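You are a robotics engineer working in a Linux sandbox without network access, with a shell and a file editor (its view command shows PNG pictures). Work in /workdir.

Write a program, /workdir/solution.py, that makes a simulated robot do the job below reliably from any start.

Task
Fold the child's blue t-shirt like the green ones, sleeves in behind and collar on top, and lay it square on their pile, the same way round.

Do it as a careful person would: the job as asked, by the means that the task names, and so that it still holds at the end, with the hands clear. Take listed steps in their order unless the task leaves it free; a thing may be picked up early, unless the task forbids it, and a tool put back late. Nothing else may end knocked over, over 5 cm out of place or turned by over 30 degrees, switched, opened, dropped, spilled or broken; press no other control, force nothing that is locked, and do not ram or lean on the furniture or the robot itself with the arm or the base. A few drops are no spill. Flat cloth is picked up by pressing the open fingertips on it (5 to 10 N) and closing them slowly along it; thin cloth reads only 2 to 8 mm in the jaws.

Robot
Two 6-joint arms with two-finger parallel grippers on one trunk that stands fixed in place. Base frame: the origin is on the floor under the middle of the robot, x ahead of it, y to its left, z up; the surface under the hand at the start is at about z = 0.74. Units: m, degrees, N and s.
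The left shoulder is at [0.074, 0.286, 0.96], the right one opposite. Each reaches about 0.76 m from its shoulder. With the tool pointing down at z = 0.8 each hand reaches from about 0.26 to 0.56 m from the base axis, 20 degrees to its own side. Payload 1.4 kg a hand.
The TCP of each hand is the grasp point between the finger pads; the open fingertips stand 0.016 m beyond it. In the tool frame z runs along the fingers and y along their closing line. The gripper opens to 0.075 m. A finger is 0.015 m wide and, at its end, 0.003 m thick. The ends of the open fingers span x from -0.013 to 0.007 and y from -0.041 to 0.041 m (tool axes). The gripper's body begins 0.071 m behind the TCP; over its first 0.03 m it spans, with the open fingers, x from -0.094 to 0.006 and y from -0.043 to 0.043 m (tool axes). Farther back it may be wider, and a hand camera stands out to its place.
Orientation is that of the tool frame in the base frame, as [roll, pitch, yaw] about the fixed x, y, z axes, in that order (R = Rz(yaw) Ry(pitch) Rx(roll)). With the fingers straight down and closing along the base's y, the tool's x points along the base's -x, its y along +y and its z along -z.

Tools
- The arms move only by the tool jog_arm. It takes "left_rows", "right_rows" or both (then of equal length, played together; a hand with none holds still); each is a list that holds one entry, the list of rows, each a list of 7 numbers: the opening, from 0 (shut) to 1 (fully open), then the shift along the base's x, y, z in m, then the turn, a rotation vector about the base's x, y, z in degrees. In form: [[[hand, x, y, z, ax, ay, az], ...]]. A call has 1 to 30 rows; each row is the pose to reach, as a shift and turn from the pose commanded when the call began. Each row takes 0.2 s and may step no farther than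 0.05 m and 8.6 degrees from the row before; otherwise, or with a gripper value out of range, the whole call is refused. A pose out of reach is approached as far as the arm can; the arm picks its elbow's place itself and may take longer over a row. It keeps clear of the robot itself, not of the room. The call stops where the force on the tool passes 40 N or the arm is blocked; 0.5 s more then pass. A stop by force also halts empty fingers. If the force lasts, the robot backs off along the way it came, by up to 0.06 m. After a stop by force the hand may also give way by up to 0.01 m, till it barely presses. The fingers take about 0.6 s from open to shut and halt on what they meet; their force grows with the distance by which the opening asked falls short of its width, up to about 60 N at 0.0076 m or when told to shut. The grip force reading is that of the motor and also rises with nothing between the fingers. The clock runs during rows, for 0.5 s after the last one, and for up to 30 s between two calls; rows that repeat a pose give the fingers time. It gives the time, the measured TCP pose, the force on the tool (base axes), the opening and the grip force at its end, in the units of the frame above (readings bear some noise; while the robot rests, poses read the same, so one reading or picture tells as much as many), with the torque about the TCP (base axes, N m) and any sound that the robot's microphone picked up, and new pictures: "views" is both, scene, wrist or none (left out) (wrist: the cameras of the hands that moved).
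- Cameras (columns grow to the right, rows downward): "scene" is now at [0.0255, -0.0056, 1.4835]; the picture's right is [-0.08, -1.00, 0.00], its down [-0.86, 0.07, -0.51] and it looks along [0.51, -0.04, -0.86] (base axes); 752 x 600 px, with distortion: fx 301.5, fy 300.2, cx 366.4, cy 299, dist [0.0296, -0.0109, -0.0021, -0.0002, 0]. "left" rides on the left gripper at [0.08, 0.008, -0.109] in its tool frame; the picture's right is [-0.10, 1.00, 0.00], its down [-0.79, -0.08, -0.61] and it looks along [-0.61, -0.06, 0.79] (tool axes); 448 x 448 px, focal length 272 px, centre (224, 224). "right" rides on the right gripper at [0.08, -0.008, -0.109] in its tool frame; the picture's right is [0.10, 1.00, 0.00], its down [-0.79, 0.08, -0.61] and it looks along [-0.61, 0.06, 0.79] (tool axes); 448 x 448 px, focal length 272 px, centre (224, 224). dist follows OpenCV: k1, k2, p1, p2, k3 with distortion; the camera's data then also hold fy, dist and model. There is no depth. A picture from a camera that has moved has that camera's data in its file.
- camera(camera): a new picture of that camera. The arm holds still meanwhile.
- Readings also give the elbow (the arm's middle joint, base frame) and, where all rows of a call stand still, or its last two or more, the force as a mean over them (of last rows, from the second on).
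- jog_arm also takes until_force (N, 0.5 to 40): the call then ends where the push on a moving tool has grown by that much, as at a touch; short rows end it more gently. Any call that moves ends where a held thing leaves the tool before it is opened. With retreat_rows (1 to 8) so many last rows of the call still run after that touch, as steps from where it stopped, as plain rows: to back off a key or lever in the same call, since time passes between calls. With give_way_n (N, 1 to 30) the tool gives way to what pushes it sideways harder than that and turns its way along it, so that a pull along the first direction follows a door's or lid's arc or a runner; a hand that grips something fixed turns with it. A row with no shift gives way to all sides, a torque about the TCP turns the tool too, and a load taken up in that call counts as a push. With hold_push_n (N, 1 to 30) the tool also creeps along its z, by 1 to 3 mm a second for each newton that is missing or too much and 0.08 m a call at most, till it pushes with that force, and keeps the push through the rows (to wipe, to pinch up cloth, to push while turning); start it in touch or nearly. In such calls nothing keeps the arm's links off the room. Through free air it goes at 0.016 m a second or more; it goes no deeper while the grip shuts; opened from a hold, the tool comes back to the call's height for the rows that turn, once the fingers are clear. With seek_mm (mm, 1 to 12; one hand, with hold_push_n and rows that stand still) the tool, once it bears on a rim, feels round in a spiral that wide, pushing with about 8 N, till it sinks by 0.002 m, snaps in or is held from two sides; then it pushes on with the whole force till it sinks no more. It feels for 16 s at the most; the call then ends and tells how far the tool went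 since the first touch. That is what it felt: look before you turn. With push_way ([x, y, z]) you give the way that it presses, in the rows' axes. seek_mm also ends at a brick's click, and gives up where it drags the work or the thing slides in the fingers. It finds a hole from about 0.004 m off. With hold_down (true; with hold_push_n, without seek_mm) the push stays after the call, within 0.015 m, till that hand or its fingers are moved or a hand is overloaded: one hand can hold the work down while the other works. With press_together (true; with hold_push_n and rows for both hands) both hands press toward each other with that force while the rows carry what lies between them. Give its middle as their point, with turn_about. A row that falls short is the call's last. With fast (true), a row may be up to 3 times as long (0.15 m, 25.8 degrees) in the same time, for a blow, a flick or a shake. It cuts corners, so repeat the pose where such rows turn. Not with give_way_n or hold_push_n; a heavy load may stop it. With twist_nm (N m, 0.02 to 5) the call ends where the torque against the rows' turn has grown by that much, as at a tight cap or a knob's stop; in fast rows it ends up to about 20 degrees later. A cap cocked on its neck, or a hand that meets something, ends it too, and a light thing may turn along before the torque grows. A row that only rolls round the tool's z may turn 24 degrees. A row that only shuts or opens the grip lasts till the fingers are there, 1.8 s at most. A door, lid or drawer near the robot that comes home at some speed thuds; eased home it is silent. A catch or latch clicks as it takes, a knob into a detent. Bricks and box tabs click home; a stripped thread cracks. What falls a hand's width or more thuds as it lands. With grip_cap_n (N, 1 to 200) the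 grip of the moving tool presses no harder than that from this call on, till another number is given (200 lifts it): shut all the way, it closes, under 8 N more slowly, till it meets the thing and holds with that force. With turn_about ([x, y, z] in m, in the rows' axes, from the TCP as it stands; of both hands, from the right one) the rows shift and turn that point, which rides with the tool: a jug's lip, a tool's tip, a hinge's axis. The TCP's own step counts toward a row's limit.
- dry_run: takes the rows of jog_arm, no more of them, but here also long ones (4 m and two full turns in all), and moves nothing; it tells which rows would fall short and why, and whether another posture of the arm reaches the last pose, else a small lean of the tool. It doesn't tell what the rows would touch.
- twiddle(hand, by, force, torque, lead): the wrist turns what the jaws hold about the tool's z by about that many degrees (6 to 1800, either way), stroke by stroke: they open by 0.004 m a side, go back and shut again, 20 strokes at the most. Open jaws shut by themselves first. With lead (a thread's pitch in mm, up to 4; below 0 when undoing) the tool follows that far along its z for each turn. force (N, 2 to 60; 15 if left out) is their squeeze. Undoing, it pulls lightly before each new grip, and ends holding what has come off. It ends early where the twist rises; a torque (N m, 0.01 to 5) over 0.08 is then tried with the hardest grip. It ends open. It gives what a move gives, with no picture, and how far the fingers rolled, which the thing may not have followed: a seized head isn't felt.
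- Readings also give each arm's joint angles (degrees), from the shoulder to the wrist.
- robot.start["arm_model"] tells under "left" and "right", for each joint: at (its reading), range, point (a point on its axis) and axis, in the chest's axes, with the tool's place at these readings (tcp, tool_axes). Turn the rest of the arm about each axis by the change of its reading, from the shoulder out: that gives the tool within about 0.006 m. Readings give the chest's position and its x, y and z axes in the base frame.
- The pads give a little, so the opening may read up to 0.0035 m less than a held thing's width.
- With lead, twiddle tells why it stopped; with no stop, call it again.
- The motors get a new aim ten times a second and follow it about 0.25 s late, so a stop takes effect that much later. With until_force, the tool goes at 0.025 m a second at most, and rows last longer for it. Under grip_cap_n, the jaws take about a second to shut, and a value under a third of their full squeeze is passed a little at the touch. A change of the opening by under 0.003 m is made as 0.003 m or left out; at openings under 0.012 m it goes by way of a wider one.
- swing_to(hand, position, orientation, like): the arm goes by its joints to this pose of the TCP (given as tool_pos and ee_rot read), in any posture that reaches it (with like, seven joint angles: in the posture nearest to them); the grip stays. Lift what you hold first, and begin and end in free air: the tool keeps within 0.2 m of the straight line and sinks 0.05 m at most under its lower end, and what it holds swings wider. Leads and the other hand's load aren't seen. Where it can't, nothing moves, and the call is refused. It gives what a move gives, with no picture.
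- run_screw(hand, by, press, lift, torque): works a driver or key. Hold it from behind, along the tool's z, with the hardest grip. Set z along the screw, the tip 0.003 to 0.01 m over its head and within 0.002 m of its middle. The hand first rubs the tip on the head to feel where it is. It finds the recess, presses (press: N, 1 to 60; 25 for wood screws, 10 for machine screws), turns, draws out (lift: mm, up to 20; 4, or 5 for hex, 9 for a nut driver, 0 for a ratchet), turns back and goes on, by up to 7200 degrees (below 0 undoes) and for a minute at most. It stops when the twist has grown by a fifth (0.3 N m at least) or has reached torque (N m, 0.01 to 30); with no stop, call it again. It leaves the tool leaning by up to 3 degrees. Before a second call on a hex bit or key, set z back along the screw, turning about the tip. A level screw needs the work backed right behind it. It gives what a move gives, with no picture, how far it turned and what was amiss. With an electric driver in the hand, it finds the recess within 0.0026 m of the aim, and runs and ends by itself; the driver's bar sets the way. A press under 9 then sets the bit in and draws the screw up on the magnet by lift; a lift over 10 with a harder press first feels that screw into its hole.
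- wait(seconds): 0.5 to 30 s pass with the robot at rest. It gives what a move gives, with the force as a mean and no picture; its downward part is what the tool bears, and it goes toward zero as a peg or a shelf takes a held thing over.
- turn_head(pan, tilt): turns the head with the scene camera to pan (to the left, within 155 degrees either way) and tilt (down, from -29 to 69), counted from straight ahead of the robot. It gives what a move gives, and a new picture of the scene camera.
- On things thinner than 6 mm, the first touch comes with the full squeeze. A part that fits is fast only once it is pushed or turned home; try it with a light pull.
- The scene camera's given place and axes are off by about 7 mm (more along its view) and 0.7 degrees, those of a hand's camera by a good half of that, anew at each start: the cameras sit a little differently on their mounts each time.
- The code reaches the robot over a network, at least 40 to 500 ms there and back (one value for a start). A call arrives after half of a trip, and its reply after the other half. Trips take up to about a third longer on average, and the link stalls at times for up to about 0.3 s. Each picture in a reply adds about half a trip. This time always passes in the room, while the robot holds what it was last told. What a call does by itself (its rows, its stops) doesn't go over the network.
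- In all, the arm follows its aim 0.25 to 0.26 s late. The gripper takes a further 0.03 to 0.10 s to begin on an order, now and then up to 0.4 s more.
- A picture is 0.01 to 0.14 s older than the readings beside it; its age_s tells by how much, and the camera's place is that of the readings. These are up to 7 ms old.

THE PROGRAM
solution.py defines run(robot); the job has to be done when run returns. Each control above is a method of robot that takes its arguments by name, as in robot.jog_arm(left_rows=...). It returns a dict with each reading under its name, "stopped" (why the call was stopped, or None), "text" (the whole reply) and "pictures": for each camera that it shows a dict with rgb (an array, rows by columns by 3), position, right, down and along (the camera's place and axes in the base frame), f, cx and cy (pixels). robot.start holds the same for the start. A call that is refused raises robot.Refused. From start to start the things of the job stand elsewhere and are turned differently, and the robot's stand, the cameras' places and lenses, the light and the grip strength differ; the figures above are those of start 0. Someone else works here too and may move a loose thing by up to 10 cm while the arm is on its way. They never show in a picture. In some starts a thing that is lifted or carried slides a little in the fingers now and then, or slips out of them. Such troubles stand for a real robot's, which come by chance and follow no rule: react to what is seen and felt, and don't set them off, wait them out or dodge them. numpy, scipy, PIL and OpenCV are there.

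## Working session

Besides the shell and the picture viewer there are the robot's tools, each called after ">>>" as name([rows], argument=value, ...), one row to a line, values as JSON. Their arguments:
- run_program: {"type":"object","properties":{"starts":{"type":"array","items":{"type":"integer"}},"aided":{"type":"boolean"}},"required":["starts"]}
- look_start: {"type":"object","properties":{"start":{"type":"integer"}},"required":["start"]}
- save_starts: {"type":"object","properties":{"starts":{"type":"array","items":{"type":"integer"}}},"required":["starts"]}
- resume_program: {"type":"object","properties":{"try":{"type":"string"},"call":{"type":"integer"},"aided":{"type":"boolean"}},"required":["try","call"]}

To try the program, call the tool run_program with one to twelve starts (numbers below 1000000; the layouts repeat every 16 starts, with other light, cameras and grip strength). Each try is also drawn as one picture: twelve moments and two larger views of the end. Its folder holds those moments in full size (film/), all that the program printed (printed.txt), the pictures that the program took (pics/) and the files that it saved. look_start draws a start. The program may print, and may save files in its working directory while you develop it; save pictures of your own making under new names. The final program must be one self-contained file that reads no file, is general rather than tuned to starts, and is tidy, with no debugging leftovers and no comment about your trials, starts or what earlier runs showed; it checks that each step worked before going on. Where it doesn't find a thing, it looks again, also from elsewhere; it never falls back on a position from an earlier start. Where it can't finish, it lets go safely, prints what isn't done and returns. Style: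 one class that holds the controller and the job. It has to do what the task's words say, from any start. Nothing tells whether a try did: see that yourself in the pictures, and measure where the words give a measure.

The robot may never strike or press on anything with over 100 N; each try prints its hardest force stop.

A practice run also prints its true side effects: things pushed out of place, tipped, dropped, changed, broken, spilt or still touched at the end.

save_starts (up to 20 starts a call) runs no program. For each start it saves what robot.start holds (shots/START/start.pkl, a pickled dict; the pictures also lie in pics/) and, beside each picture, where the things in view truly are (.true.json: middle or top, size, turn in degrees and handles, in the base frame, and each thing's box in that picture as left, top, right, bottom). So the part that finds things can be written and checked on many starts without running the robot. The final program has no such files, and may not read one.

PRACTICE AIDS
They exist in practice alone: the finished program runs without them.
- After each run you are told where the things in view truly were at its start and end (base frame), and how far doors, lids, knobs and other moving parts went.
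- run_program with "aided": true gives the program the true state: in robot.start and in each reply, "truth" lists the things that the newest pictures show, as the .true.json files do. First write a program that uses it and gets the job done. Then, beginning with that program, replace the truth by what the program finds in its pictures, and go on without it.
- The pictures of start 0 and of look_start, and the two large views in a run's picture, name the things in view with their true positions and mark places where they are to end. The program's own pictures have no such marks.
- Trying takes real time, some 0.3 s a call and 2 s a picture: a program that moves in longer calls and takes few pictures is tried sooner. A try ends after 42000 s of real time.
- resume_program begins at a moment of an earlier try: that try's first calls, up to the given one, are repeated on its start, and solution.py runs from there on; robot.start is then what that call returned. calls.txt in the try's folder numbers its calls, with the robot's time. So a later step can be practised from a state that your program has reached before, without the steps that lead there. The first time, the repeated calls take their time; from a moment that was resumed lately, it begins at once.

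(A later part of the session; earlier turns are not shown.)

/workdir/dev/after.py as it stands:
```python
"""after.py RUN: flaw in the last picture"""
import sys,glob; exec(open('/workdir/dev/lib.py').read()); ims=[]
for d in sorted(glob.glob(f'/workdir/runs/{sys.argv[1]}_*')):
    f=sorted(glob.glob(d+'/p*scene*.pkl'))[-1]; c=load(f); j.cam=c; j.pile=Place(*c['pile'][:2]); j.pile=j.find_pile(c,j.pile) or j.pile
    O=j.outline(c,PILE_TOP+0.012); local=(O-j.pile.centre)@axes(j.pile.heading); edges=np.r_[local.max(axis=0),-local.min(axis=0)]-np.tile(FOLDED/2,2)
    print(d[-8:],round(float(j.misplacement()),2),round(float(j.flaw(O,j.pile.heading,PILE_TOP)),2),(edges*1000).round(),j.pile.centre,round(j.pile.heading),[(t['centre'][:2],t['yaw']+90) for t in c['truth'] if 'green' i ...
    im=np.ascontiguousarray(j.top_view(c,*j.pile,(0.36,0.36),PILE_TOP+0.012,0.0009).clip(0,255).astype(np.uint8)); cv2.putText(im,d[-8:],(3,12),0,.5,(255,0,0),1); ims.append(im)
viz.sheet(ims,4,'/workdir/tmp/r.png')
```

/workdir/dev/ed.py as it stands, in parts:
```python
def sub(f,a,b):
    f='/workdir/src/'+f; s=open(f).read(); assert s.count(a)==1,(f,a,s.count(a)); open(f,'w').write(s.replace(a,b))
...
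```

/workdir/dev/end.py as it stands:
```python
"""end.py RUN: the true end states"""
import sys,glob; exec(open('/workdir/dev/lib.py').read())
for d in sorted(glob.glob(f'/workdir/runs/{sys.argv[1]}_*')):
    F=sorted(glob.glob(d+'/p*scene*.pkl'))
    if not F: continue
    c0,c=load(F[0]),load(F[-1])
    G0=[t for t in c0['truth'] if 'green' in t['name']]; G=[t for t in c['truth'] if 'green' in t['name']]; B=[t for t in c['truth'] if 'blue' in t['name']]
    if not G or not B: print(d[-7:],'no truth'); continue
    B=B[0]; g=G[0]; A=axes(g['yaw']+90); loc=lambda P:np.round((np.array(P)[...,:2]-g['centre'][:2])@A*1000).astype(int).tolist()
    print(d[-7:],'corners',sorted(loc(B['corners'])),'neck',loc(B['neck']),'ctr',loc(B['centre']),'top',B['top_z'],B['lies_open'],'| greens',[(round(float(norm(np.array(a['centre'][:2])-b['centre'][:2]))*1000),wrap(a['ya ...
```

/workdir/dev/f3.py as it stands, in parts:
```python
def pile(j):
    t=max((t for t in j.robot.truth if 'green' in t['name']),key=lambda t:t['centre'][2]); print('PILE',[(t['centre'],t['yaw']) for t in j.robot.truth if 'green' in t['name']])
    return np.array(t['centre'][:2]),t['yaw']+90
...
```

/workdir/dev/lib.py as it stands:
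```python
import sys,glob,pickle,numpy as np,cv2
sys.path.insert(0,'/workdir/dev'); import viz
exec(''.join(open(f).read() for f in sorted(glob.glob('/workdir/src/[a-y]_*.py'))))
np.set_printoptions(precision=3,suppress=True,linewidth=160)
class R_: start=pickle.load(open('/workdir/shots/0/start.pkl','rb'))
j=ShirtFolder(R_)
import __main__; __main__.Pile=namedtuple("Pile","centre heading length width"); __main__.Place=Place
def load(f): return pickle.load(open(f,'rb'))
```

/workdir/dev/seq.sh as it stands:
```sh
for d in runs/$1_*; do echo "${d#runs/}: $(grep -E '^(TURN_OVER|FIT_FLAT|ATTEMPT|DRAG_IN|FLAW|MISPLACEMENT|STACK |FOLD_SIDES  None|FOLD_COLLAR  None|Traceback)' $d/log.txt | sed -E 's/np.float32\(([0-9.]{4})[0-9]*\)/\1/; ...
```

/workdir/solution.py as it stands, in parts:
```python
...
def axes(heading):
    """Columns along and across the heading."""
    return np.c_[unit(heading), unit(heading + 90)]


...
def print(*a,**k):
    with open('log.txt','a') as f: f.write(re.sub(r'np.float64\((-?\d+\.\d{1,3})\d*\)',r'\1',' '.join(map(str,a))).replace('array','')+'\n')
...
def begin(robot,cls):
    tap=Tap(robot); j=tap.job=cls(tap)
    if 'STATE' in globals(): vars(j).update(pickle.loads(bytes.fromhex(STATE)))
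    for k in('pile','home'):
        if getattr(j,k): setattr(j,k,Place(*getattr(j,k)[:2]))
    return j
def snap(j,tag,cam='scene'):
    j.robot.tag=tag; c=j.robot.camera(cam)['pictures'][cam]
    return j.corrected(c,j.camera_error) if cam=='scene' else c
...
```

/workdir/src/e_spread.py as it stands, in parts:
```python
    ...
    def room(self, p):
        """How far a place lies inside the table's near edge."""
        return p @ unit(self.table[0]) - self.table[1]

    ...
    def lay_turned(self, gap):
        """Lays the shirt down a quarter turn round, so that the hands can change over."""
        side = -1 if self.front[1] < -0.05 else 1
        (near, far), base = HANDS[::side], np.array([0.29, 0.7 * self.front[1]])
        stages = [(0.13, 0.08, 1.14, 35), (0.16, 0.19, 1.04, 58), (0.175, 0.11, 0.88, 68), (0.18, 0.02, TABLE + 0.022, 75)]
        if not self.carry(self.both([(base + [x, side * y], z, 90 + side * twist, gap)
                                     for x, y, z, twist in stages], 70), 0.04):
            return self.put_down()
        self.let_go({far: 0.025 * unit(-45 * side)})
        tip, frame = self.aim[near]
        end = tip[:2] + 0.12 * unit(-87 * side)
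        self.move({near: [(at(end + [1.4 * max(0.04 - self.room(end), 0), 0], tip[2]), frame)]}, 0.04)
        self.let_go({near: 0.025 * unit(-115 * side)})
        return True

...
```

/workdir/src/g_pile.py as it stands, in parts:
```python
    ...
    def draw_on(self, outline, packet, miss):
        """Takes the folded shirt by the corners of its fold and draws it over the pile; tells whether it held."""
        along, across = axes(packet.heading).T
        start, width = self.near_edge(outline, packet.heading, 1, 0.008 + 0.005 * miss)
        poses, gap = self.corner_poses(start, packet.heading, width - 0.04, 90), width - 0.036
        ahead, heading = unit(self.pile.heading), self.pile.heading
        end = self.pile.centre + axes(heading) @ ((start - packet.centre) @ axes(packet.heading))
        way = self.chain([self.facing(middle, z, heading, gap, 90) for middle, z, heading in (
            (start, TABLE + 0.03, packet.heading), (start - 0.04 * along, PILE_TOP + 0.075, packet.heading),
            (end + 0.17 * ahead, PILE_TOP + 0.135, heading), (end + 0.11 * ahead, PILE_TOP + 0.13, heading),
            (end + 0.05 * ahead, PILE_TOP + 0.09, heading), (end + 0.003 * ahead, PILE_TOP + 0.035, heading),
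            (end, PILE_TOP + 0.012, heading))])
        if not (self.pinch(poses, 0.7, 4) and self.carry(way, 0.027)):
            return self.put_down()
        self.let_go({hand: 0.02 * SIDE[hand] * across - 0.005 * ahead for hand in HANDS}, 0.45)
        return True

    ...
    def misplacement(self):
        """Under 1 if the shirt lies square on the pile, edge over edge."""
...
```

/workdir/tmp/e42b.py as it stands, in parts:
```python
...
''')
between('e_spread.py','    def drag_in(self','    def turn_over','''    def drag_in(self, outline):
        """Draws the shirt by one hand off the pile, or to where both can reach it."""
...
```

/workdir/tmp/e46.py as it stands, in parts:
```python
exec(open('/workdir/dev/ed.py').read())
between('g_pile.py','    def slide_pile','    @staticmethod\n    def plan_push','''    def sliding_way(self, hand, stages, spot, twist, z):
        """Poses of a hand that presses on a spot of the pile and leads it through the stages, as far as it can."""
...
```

```bash
cd /workdir; python - <<'EOF'
exec(open('dev/ed.py').read())
sub('e_spread.py','0.7 * self.front[1]','self.front[1]')
sub('e_spread.py','max(0.04 - self.room(end), 0)','max(0.035 - self.room(end), 0)')
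sub('g_pile.py','''        end = self.pile.centre + axes(heading) @ ((start - packet.centre) @ axes(packet.heading))''','''        end = self.pile.centre + axes(heading) @ ((start - packet.centre) @ axes(packet.heading) + [0.004, 0])''')
EOF
cat dev/hdr.py > dev/v2.py; cat >> dev/v2.py <<'EOF'
def run(robot):
    global PATIENCE
    PATIENCE=560; j=begin(robot,J)
    try: j.run(); print('END',j.pile,j.home); j.misplacement(); snap(j,'end')
    except Exception: print(traceback.format_exc())
EOF
python dev/chk6.py 1 5 2>&1 | tail -60; python dev/mk2.py v2.py; python -m pyflakes solution.py 2>/dev/null | head
```

```text
LAYOUT 1 [ 0.322 -0.36 ] 28.08
 park True
   hold 0.0 [ 0.477 -0.158] [ 0.417 -0.417] True
   hold 0.0 [ 0.417 -0.417] [ 0.477 -0.158] False
   hold 0.0 [ 0.506 -0.205] [ 0.417 -0.417] True
   hold 0.0 [ 0.417 -0.417] [ 0.506 -0.205] False
   hold 0.0 [ 0.477 -0.158] [ 0.359 -0.375] True
   hold 0.0 [ 0.359 -0.375] [ 0.477 -0.158] False
   hem [[ 0.421 -0.296  0.741]
 [ 0.435 -0.23   0.741]]
 lay 0.45
   rehold False
 lay 0.28
   rehold True
 turned
   swap {'left': array([ 0.605, -0.134]), 'right': array([ 0.374, -0.086])} True
 flap [0.403 0.148] [0.403 0.039] True [('right', array([0.403, 0.039]))]
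 flap [0.075 0.197] [0.04  0.005] True [('right', array([0.04 , 0.005]))]
 flap [ 0.402 -0.148] [ 0.402 -0.039] True [('right', array([ 0.392, -0.039]))]
 flap [ 0.092 -0.233] [0.057 0.037] True [('right', array([0.057, 0.037]))]
 collar 28.08037923601819
   slide () (array([ 0.352, -0.344]), 28)
   BAD ['carry', 'draw_on', 'stack'] -0.0 4 [('left', array([ 0.24, -0.32,  0.82])), ('right', array([ 0.3 , -0.46,  0.82]))]
   BAD ['let_go', 'draw_on', 'stack'] -0.0 7 [('left', array([ 0.23, -0.31,  0.8 ])), ('right', array([ 0.31, -0.48,  0.8 ]))]
 stack True
   push (array([ 0.269, -0.407]), 4) 1.9
   push (array([ 0.137, -0.625]), -34) 1.4
 return True Place(centre=array([ 0.137, -0.625]), heading=-44.0) 215
LAYOUT 5 [0.316 0.29 ] -22.619999999999997
   slide () (array([0.635, 0.44 ]), 59)
   slide () (array([0.563, 0.59 ]), -8)
   slide () (array([0.517, 0.629]), -23)
 park True
   hold 0.0 [0.337 0.3  ] [0.585 0.245] False
   hold 0.0 [0.585 0.245] [0.337 0.3  ] False
   hold 0.0 [0.601 0.276] [0.374 0.181] True
   hold 0.0 [0.374 0.181] [0.601 0.276] False
   hold 0.0 [0.337 0.3  ] [0.561 0.203] True
   hold 0.0 [0.561 0.203] [0.337 0.3  ] False
   hem [[0.477 0.247 0.741]
 [0.411 0.257 0.741]]
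 lay 0.45
   rehold False
 lay 0.28
   rehold True
 turned
   swap {'left': array([0.341, 0.086]), 'right': array([0.605, 0.134])} True
 flap [0.403 0.148] [0.403 0.039] True [('left', array([0.393, 0.039]))]
 flap [0.093 0.232] [ 0.058 -0.036] True [('left', array([ 0.058, -0.036]))]
 flap [ 0.402 -0.148] [ 0.402 -0.039] True [('left', array([ 0.402, -0.039]))]
 flap [ 0.128 -0.215] [0.093 0.018] True [('left', array([0.093, 0.018]))]
 collar -22.61962076410517
   slide () (array([0.347, 0.277]), -23)
   BAD ['let_go', 'draw_on', 'stack'] -0.0 17 [('left', array([0.29, 0.4 , 0.8 ])), ('right', array([0.22, 0.24, 0.8 ]))]
 stack True
   push (array([0.366, 0.136]), 18) 5.8
   push (array([ 0.67, -0.06]), 72) 4.3
 return True Place(centre=array([ 0.67, -0.06]), heading=74.0) 232
```

>>> run_program(starts=[129,145,133,149,131,124,125,118,121,123,126,127], aided=true)

```text
start 129: the program ran to its end; ended at 1248 s after 595 calls; force stops 0; side effects: none; picture: runs/052_start129/film.png
truly, at the start (base frame, m): blue t-shirt middle [0.412, -0.279, 0.766], its own corners (two of the hem, then the upper outer ends) [[0.421, -0.296, 0.741], [0.435, -0.23, 0.741], [0.443, -0.189, 0.745], [0.412, -0.378, 0.741]], the middle of its top edge [0.49, -0.194, 0.741], 24% lying open; folded green t-shirt middle [0.137, -0.625, 0.771], turned -134.0 degrees; folded green t-shirt middle [0.138, -0.622, 0.75], turned -137.0 degrees
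truly, at the end (base frame, m): blue t-shirt middle [0.532, -0.287, 0.75], its own corners (two of the hem, then the upper outer ends) [[0.703, -0.196, 0.753], [0.704, -0.28, 0.761], [0.444, -0.357, 0.751], [0.473, -0.353, 0.754]], the middle of its top edge [0.357, -0.372, 0.742], 52% lying open; folded green t-shirt middle [0.121, -0.615, 0.771], turned -129.0 degrees; folded green t-shirt middle [0.139, -0.605, 0.75], turned -127.0 degrees

start 145: the program ran to its end; ended at 1292 s after 552 calls; force stops 0; side effects: none; picture: runs/052_start145/film.png
truly, at the start (base frame, m): blue t-shirt middle [0.412, -0.279, 0.766], its own corners (two of the hem, then the upper outer ends) [[0.421, -0.296, 0.741], [0.435, -0.23, 0.741], [0.443, -0.189, 0.745], [0.412, -0.378, 0.741]], the middle of its top edge [0.49, -0.194, 0.741], 24% lying open; folded green t-shirt middle [0.137, -0.625, 0.771], turned -134.0 degrees; folded green t-shirt middle [0.138, -0.622, 0.75], turned -137.0 degrees
truly, at the end (base frame, m): blue t-shirt middle [0.138, -0.613, 0.801], its own corners (two of the hem, then the upper outer ends) [[0.206, -0.621, 0.797], [0.182, -0.664, 0.794], [0.121, -0.681, 0.782], [0.192, -0.581, 0.793]], the middle of its top edge [0.208, -0.702, 0.786], 25% lying open; folded green t-shirt middle [0.142, -0.623, 0.771], turned -133.0 degrees; folded green t-shirt middle [0.154, -0.623, 0.75], turned -132.0 degrees

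start 133: the program ran to its end; ended at 1196 s after 499 calls; force stops 1, the hardest at 40 N; side effects: none; picture: runs/052_start133/film.png
truly, at the start (base frame, m): blue t-shirt middle [0.461, 0.237, 0.766], its own corners (two of the hem, then the upper outer ends) [[0.477, 0.247, 0.741], [0.411, 0.257, 0.741], [0.369, 0.263, 0.745], [0.56, 0.242, 0.741]], the middle of its top edge [0.372, 0.31, 0.741], 24% lying open
truly, at the end (base frame, m): blue t-shirt middle [0.418, 0.158, 0.754], its own corners (two of the hem, then the upper outer ends) [[0.455, -0.049, 0.742], [0.246, 0.09, 0.739], [0.406, 0.347, 0.745], [0.443, 0.048, 0.754]], the middle of its top edge [0.416, 0.211, 0.742], 46% lying open

start 149: the program ran to its end; ended at 2040 s after 1980 calls; force stops 1, the hardest at 82 N; side effects: guest pile was pushed out of place; picture: runs/052_start149/film.png
truly, at the start (base frame, m): blue t-shirt middle [0.461, 0.237, 0.766], its own corners (two of the hem, then the upper outer ends) [[0.477, 0.247, 0.741], [0.411, 0.257, 0.741], [0.369, 0.263, 0.745], [0.56, 0.242, 0.741]], the middle of its top edge [0.372, 0.31, 0.741], 24% lying open; folded green t-shirt middle [0.667, -0.056, 0.771], turned -16.0 degrees
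truly, at the end (base frame, m): blue t-shirt middle [0.34, 0.071, 0.795], its own corners (two of the hem, then the upper outer ends) [[0.424, 0.115, 0.795], [0.424, 0.069, 0.796], [0.347, 0.078, 0.789], [0.31, 0.172, 0.766]], the middle of its top edge [0.433, 0.102, 0.8], 27% lying open

start 131: the program ran to its end; ended at 1233 s after 627 calls; force stops 0; side effects: none; picture: runs/052_start131/film.png
truly, at the start (base frame, m): blue t-shirt middle [0.488, 0.094, 0.766], its own corners (two of the hem, then the upper outer ends) [[0.507, 0.095, 0.741], [0.452, 0.134, 0.741], [0.418, 0.158, 0.745], [0.579, 0.054, 0.741]], the middle of its top edge [0.441, 0.199, 0.741], 24% lying open; folded green t-shirt middle [0.537, -0.32, 0.771], turned -96.0 degrees; folded green t-shirt middle [0.536, -0.322, 0.75], turned -98.0 degrees
truly, at the end (base frame, m): blue t-shirt middle [0.51, -0.312, 0.796], its own corners (two of the hem, then the upper outer ends) [[0.573, -0.314, 0.79], [0.596, -0.335, 0.796], [0.569, -0.349, 0.79], [0.516, -0.223, 0.781]], the middle of its top edge [0.617, -0.301, 0.783], 27% lying open; folded green t-shirt middle [0.517, -0.32, 0.771], turned -85.0 degrees; folded green t-shirt middle [0.517, -0.318, 0.75], turned -86.0 degrees

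start 124: the program ran to its end; ended at 1066 s after 580 calls; force stops 0; side effects: guest pile was pushed out of place; picture: runs/052_start124/film.png
truly, at the start (base frame, m): blue t-shirt middle [0.433, -0.046, 0.766], its own corners (two of the hem, then the upper outer ends) [[0.452, -0.049, 0.741], [0.407, 0.0, 0.741], [0.378, 0.031, 0.745], [0.513, -0.105, 0.741]], the middle of its top edge [0.409, 0.066, 0.741], 24% lying open; folded green t-shirt middle [0.536, -0.441, 0.771], turned -117.0 degrees; folded green t-shirt middle [0.534, -0.432, 0.75], turned -120.0 degrees
truly, at the end (base frame, m): blue t-shirt middle [0.522, -0.444, 0.795], its own corners (two of the hem, then the upper outer ends) [[0.449, -0.409, 0.791], [0.46, -0.409, 0.795], [0.479, -0.413, 0.807], [0.495, -0.514, 0.791]], the middle of its top edge [0.438, -0.367, 0.783], 29% lying open; folded green t-shirt middle [0.505, -0.426, 0.771], turned 51.0 degrees; folded green t-shirt middle [0.501, -0.421, 0.75], turned 51.0 degrees

start 125: the program ran to its end; ended at 1160 s after 545 calls; force stops 0; side effects: none; picture: runs/052_start125/film.png
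truly, at the start (base frame, m): blue t-shirt middle [0.436, 0.221, 0.766], its own corners (two of the hem, then the upper outer ends) [[0.451, 0.21, 0.741], [0.434, 0.275, 0.741], [0.423, 0.316, 0.745], [0.478, 0.132, 0.741]], the middle of its top edge [0.468, 0.332, 0.741], 24% lying open; folded green t-shirt middle [0.538, -0.224, 0.771], turned -66.0 degrees; folded green t-shirt middle [0.535, -0.222, 0.75], turned -69.0 degrees
truly, at the end (base frame, m): blue t-shirt middle [0.493, -0.23, 0.797], its own corners (two of the hem, then the upper outer ends) [[0.554, -0.194, 0.796], [0.557, -0.218, 0.803], [0.556, -0.26, 0.796], [0.448, -0.15, 0.783]], the middle of its top edge [0.585, -0.178, 0.783], 26% lying open

start 118: the program ran to its end; ended at 1469 s after 1157 calls; force stops 0; side effects: guest pile was pushed out of place; picture: runs/052_start118/film.png
truly, at the start (base frame, m): blue t-shirt middle [0.497, -0.086, 0.766], its own corners (two of the hem, then the upper outer ends) [[0.516, -0.085, 0.741], [0.461, -0.046, 0.741], [0.427, -0.022, 0.745], [0.588, -0.126, 0.741]], the middle of its top edge [0.45, 0.019, 0.741], 24% lying open; folded green t-shirt middle [0.505, -0.413, 0.771], turned -108.0 degrees; folded green t-shirt middle [0.503, -0.409, 0.75], turned -110.0 degrees
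truly, at the end (base frame, m): blue t-shirt middle [0.671, -0.408, 0.796], its own corners (two of the hem, then the upper outer ends) [[0.726, -0.445, 0.788], [0.72, -0.441, 0.799], [0.694, -0.528, 0.79], [0.688, -0.396, 0.803]], the middle of its top edge [0.784, -0.449, 0.783], 30% lying open

start 121: the program ran to its end; ended at 1884 s after 4995 calls; force stops 0; side effects: guest pile was pushed out of place; picture: runs/052_start121/film.png
truly, at the start (base frame, m): blue t-shirt middle [0.454, -0.022, 0.766], its own corners (two of the hem, then the upper outer ends) [[0.472, -0.027, 0.741], [0.432, 0.027, 0.741], [0.407, 0.06, 0.745], [0.527, -0.089, 0.741]], the middle of its top edge [0.442, 0.092, 0.741], 24% lying open; folded green t-shirt middle [0.462, -0.37, 0.771], turned -86.0 degrees; folded green t-shirt middle [0.462, -0.365, 0.75], turned -89.0 degrees
truly, at the end (base frame, m): blue t-shirt middle [0.315, -0.415, 0.796], its own corners (two of the hem, then the upper outer ends) [[0.379, -0.471, 0.793], [0.358, -0.48, 0.799], [0.246, -0.476, 0.777], [0.395, -0.348, 0.779]], the middle of its top edge [0.399, -0.479, 0.785], 27% lying open; folded green t-shirt middle [0.334, -0.42, 0.771], turned -140.0 degrees; folded green t-shirt middle [0.333, -0.418, 0.75], turned -137.0 degrees

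start 123: the program ran to its end; ended at 946 s after 429 calls; force stops 0; side effects: none; picture: runs/052_start123/film.png
truly, at the start (base frame, m): blue t-shirt middle [0.527, -0.16, 0.766], its own corners (two of the hem, then the upper outer ends) [[0.546, -0.164, 0.741], [0.504, -0.112, 0.741], [0.478, -0.079, 0.745], [0.603, -0.224, 0.741]], the middle of its top edge [0.511, -0.046, 0.741], 24% lying open; folded green t-shirt middle [0.421, -0.469, 0.771], turned -88.0 degrees; folded green t-shirt middle [0.42, -0.465, 0.75], turned -90.0 degrees
truly, at the end (base frame, m): blue t-shirt middle [0.408, -0.463, 0.796], its own corners (two of the hem, then the upper outer ends) [[0.481, -0.456, 0.798], [0.418, -0.458, 0.791], [0.425, -0.563, 0.782], [0.416, -0.413, 0.791]], the middle of its top edge [0.518, -0.455, 0.783], 27% lying open; folded green t-shirt middle [0.425, -0.473, 0.771], turned -84.0 degrees; folded green t-shirt middle [0.431, -0.466, 0.75], turned -89.0 degrees

start 126: the program ran to its end; ended at 910 s after 407 calls; force stops 0; side effects: none; picture: runs/052_start126/film.png
truly, at the start (base frame, m): blue t-shirt middle [0.441, -0.004, 0.766], its own corners (two of the hem, then the upper outer ends) [[0.458, -0.014, 0.741], [0.434, 0.049, 0.741], [0.419, 0.088, 0.745], [0.494, -0.088, 0.741]], the middle of its top edge [0.461, 0.109, 0.741], 24% lying open; folded green t-shirt middle [0.424, -0.464, 0.771], turned -77.0 degrees; folded green t-shirt middle [0.423, -0.455, 0.75], turned -80.0 degrees
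truly, at the end (base frame, m): blue t-shirt middle [0.41, -0.463, 0.796], its own corners (two of the hem, then the upper outer ends) [[0.48, -0.466, 0.789], [0.476, -0.496, 0.795], [0.443, -0.529, 0.795], [0.414, -0.371, 0.789]], the middle of its top edge [0.519, -0.445, 0.783], 27% lying open; folded green t-shirt middle [0.425, -0.465, 0.771], turned -78.0 degrees; folded green t-shirt middle [0.43, -0.454, 0.75], turned -81.0 degrees

start 127: the program ran to its end; ended at 1287 s after 574 calls; force stops 0; side effects: none; picture: runs/052_start127/film.png
truly, at the start (base frame, m): blue t-shirt middle [0.456, -0.132, 0.766], its own corners (two of the hem, then the upper outer ends) [[0.472, -0.143, 0.741], [0.45, -0.079, 0.741], [0.437, -0.039, 0.745], [0.505, -0.218, 0.741]], the middle of its top edge [0.48, -0.02, 0.741], 24% lying open; folded green t-shirt middle [0.498, -0.471, 0.771], turned -72.0 degrees; folded green t-shirt middle [0.496, -0.465, 0.75], turned -74.0 degrees
truly, at the end (base frame, m): blue t-shirt middle [0.469, -0.443, 0.795], its own corners (two of the hem, then the upper outer ends) [[0.531, -0.423, 0.793], [0.525, -0.455, 0.787], [0.552, -0.478, 0.788], [0.506, -0.407, 0.79]], the middle of its top edge [0.596, -0.421, 0.783], 30% lying open; folded green t-shirt middle [0.492, -0.452, 0.771], turned -90.0 degrees; folded green t-shirt middle [0.493, -0.45, 0.75], turned -89.0 degrees
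```

```bash
cd /workdir; bash dev/seq.sh 052; grep -H "STOP=\|Not done\|leant on" runs/052_*/log.txt | cut -c1-230; python dev/end.py 052; python dev/after.py 052
```

```text
052_start118:  - - turned laid[0.95] f0.92 stack:True s0.63 f1.06 |A -| drag - - - - - laid[2.70] near laid[2.16] near laid[1.91] near laid[2.44] laid[1.82] laid[1.160] f1.43 |A -| drag - - laid[2.370] near laid[3.357] laid[1.553] - - - laid[1.22] f0.69 stack:True s1.31 f1.46 s0.98 |A 1.46| s0.91
052_start121:  - turned laid[0.749] f0.99 stack:True s1.36 f1.53 |A -| drag - - turned laid[0.56] f0.81 stack:True s0.80 f0.84 s1.84 |A -| drag - - - - - turned laid[1.517] near laid[1.267] laid[1.249] f1.26 stack:True s0.91 f1.07 s0.62 |A 1.07| s0.60
052_start123:  - turned laid[1.339] laid[0.964] f1.03 stack:True s1.06 f1.04 |A -| drag - - laid[1.607] near laid[1.517] laid[1.160] f1.37 |A -| - - - near turned laid[1.131] laid[0.964] f1.12 stack:True s0.97 f0.82 s1.05 |A 0.97| s1.09
052_start124:  - turned - near turned laid[2.340] laid[2.214] laid[2.124] - - turned laid[1.553] laid[1.089] FOLD_SIDES  - |A -| - - laid[0.77] f0.66 stack:True s0.77 f0.91 s0.81 |A 0.91| s0.61
052_start125:  - - turned laid[1.18] laid[0.732] f1.15 |A -| drag - - - - - - - - - - turned laid[0.981] f1.86 |A -| - - near - laid[0.90] f0.90 stack:True s0.98 f0.96 s0.89 |A 0.98| s0.91
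052_start126:  - turned laid[0.53] f1.35 |A -| - - - laid[0.92] f0.72 stack:True s0.76 f1.15 |A -| drag - - - - - laid[2.240] near laid[1.09] f0.91 stack:True s0.58 f0.78 s0.93 |A 0.78| s0.93
052_start127:  - turned laid[1.251] laid[1.937] laid[2.130] - - turned laid[0.785] f0.71 stack:True s0.99 f0.76 |A -| drag - - - - near laid near laid turned laid[2.464] laid[2.454] laid[1.535] - turned |A -| - laid[1.839] laid[1.464] laid[1.384] - - laid[1.785] laid[1.392] f0.95 stack:True s0.59 f0.93 s1.79 |A 1.43| s1.78
052_start129:  - - turned laid[0.83] f0.86 stack:True s0.97 f1.10 |A -| drag - - drag - - - - - - - turned laid[0.810] f1.33 |A -| - - turned laid[2.460] near - laid[1.068] FOLD_SIDES  - |A -| s36.1
052_start131:  - turned laid[1.053] laid[1.195] near laid[1.803] - laid[1.47] laid[0.71] f2.05 |A -| drag - - - - turned laid[2.287] near laid[1.571] near laid[0.92] FOLD_COLLAR  - f1.27 |A -| - - near - laid[1.17] laid[0.78] f0.81 stack:True s0.72 f1.01 s0.79 |A 1.01| s0.79
052_start133:  - - - laid[1.482] near laid[0.912] FOLD_SIDES  - |A -| - - - laid[1.291] near laid[0.749] f1.29 |A -| - - - turned laid[1.321] near laid[1.512] near laid[1.772] - - - - turned |A -| s22.1
052_start145:  - turned laid[9.560] - laid[2.55] near laid[2.632] - laid[1.446] f1.17 |A -| - - turned laid[3.286] - laid[1.07] f1.21 |A -| - - turned laid[1.05] near laid[0.985] f1.19 stack:True s0.47 f1.48 s1.01 |A 1.48| s0.98
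052_start149:  - laid[1.73] laid[1.600] near laid[1.548] - - turned laid[2.553] near laid[2.605] near laid[2.160] - |A -| - near laid[2.089] near laid[2.285] near laid[2.124] - - near laid[2.214] near laid[2.446] near |A -| - - - - - turned laid[0.554] f1.52 stack:True s1.00 f0.75 s5.71 |A 4.57| s5.70
runs/052_start118/log.txt:Not done: the shirt does not lie neat and square on the pile
runs/052_start121/log.txt:Not done: the shirt does not lie neat and square on the pile
runs/052_start121/log.txt:Not done: the pile is not back in its place
runs/052_start124/log.txt:     > the left forearm leant on something, up to 7 N
runs/052_start127/log.txt:Not done: the shirt does not lie neat and square on the pile
runs/052_start129/log.txt:Not done: the shirt does not lie folded on the pile
runs/052_start131/log.txt:Not done: the shirt does not lie neat and square on the pile
runs/052_start133/log.txt:pinch<hang t=205.9 w=489 STOP=stopped in row 3 (right hand): the force on the tool passed its limit at 40 N (the readings are from after the stop); the commanded pose is now the measured one |l [0.422 0.4
runs/052_start133/log.txt:Not done: the shirt does not lie folded on the pile
runs/052_start145/log.txt:Not done: the shirt does not lie neat and square on the pile
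runs/052_start149/log.txt:push_pile<g t=1252.6 w=10413 STOP=stopped in row 15 (left hand): the force on the tool passed its limit at 82 N (the readings are from after the stop); the commanded pose is now the measured one |l [0.29 
runs/052_start149/log.txt:Not done: the shirt does not lie neat and square on the pile
runs/052_start149/log.txt:Not done: the pile is not back in its place
tart118 no truth
tart121 corners [[-116, 62], [-96, -109], [69, 87], [97, -77]] neck [87, 12] ctr [-16, -11] top 0.815 0.27 | greens [(137, -54.0), (139, -48.0)] low [-2, 1] 3.0
tart123 corners [[-104, 105], [-102, -82], [82, 106], [87, -88]] neck [94, 8] ctr [-16, 12] top 0.818 0.27 | greens [(6, 4.0), (11, 1.0)] low [7, 6] -5.0
tart124 corners [[-120, 100], [-118, -85], [67, -103], [79, 95]] neck [89, -4] ctr [-25, 3] top 0.816 0.29 | greens [(34, 168.0), (35, 171.0)] low [6, -1] 0.0
tart125 no truth
tart126 corners [[-108, 89], [-105, -86], [83, -91], [88, 101]] neck [96, 0] ctr [-14, 5] top 0.817 0.27 | greens [(1, -1.0), (7, -1.0)] low [7, 10] -3.0
tart127 corners [[-119, 92], [-113, -90], [84, 95], [85, -98]] neck [104, 31] ctr [-23, 9] top 0.82 0.3 | greens [(20, -18.0), (15, -15.0)] low [1, 2] 1.0
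tart129 corners [[-45, 387], [132, 752], [136, 318], [259, 689]] neck [30, 337] ctr [113, 514] top 0.793 0.52 | greens [(19, 5.0), (17, 10.0)] low [8, 19] 2.0
tart131 corners [[-104, 96], [-96, -82], [82, -88], [91, 107]] neck [101, 10] ctr [-6, 9] top 0.816 0.27 | greens [] low [0, 2] -1.0
tart133 no truth
tart145 corners [[-92, 87], [-89, -84], [87, -96], [103, 81]] neck [102, -13] ctr [-10, 5] top 0.828 0.25 | greens [(5, 1.0), (16, 5.0)] low [9, 8] 1.0
tart149 no truth
start118 0.95 1.28 [ 22.  11. -12.  18.] [ 0.675 -0.392] -27 []
start121 0.63 1.04 [-10.   5.  -6.  11.] [ 0.313 -0.426] 135 [([0.334, -0.42], -50.0), ([0.333, -0.418], -47.0)]
start123 1.04 0.95 [-23.  21.   6.  -4.] [ 0.424 -0.482] 2 [([0.425, -0.473], 6.0), ([0.431, -0.466], 1.0)]
start124 0.69 0.91 [ 8. 13.  5.  2.] [ 0.513 -0.432] -38 [([0.505, -0.426], 141.0), ([0.501, -0.421], 141.0)]
start125 0.94 0.9 [-20.  14.   1.  -3.] [ 0.519 -0.224] 28 []
start126 0.93 0.68 [-20.  14.   9.  -3.] [ 0.423 -0.478] 10 [([0.425, -0.465], 12.0), ([0.43, -0.454], 9.0)]
start127 1.75 1.33 [-12.  33.  12.  -1.] [ 0.496 -0.467] 3 [([0.492, -0.452], 0.0), ([0.493, -0.45], 1.0)]
start129 26.98 inf [ 399.  459. -246. -288.] [ 0.137 -0.582] -8 [([0.121, -0.615], -39.0), ([0.139, -0.605], -37.0)]
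start131 0.82 0.94 [-13.  16.  -4.  -6.] [ 0.513 -0.328] 6 [([0.517, -0.32], 5.0), ([0.517, -0.318], 4.0)]
start133 22.12 4.46 [ 106.  377.  -17. -276.] [ 0.67 -0.05] 64 []
start145 3.63 inf [ 10.  -3. -81. -40.] [ 0.155 -0.609] -21 [([0.142, -0.623], -43.0), ([0.154, -0.623], -42.0)]
start149 5.68 1.07 [ 102.   20. -111.    5.] [0.245 0.053] 7 []
```

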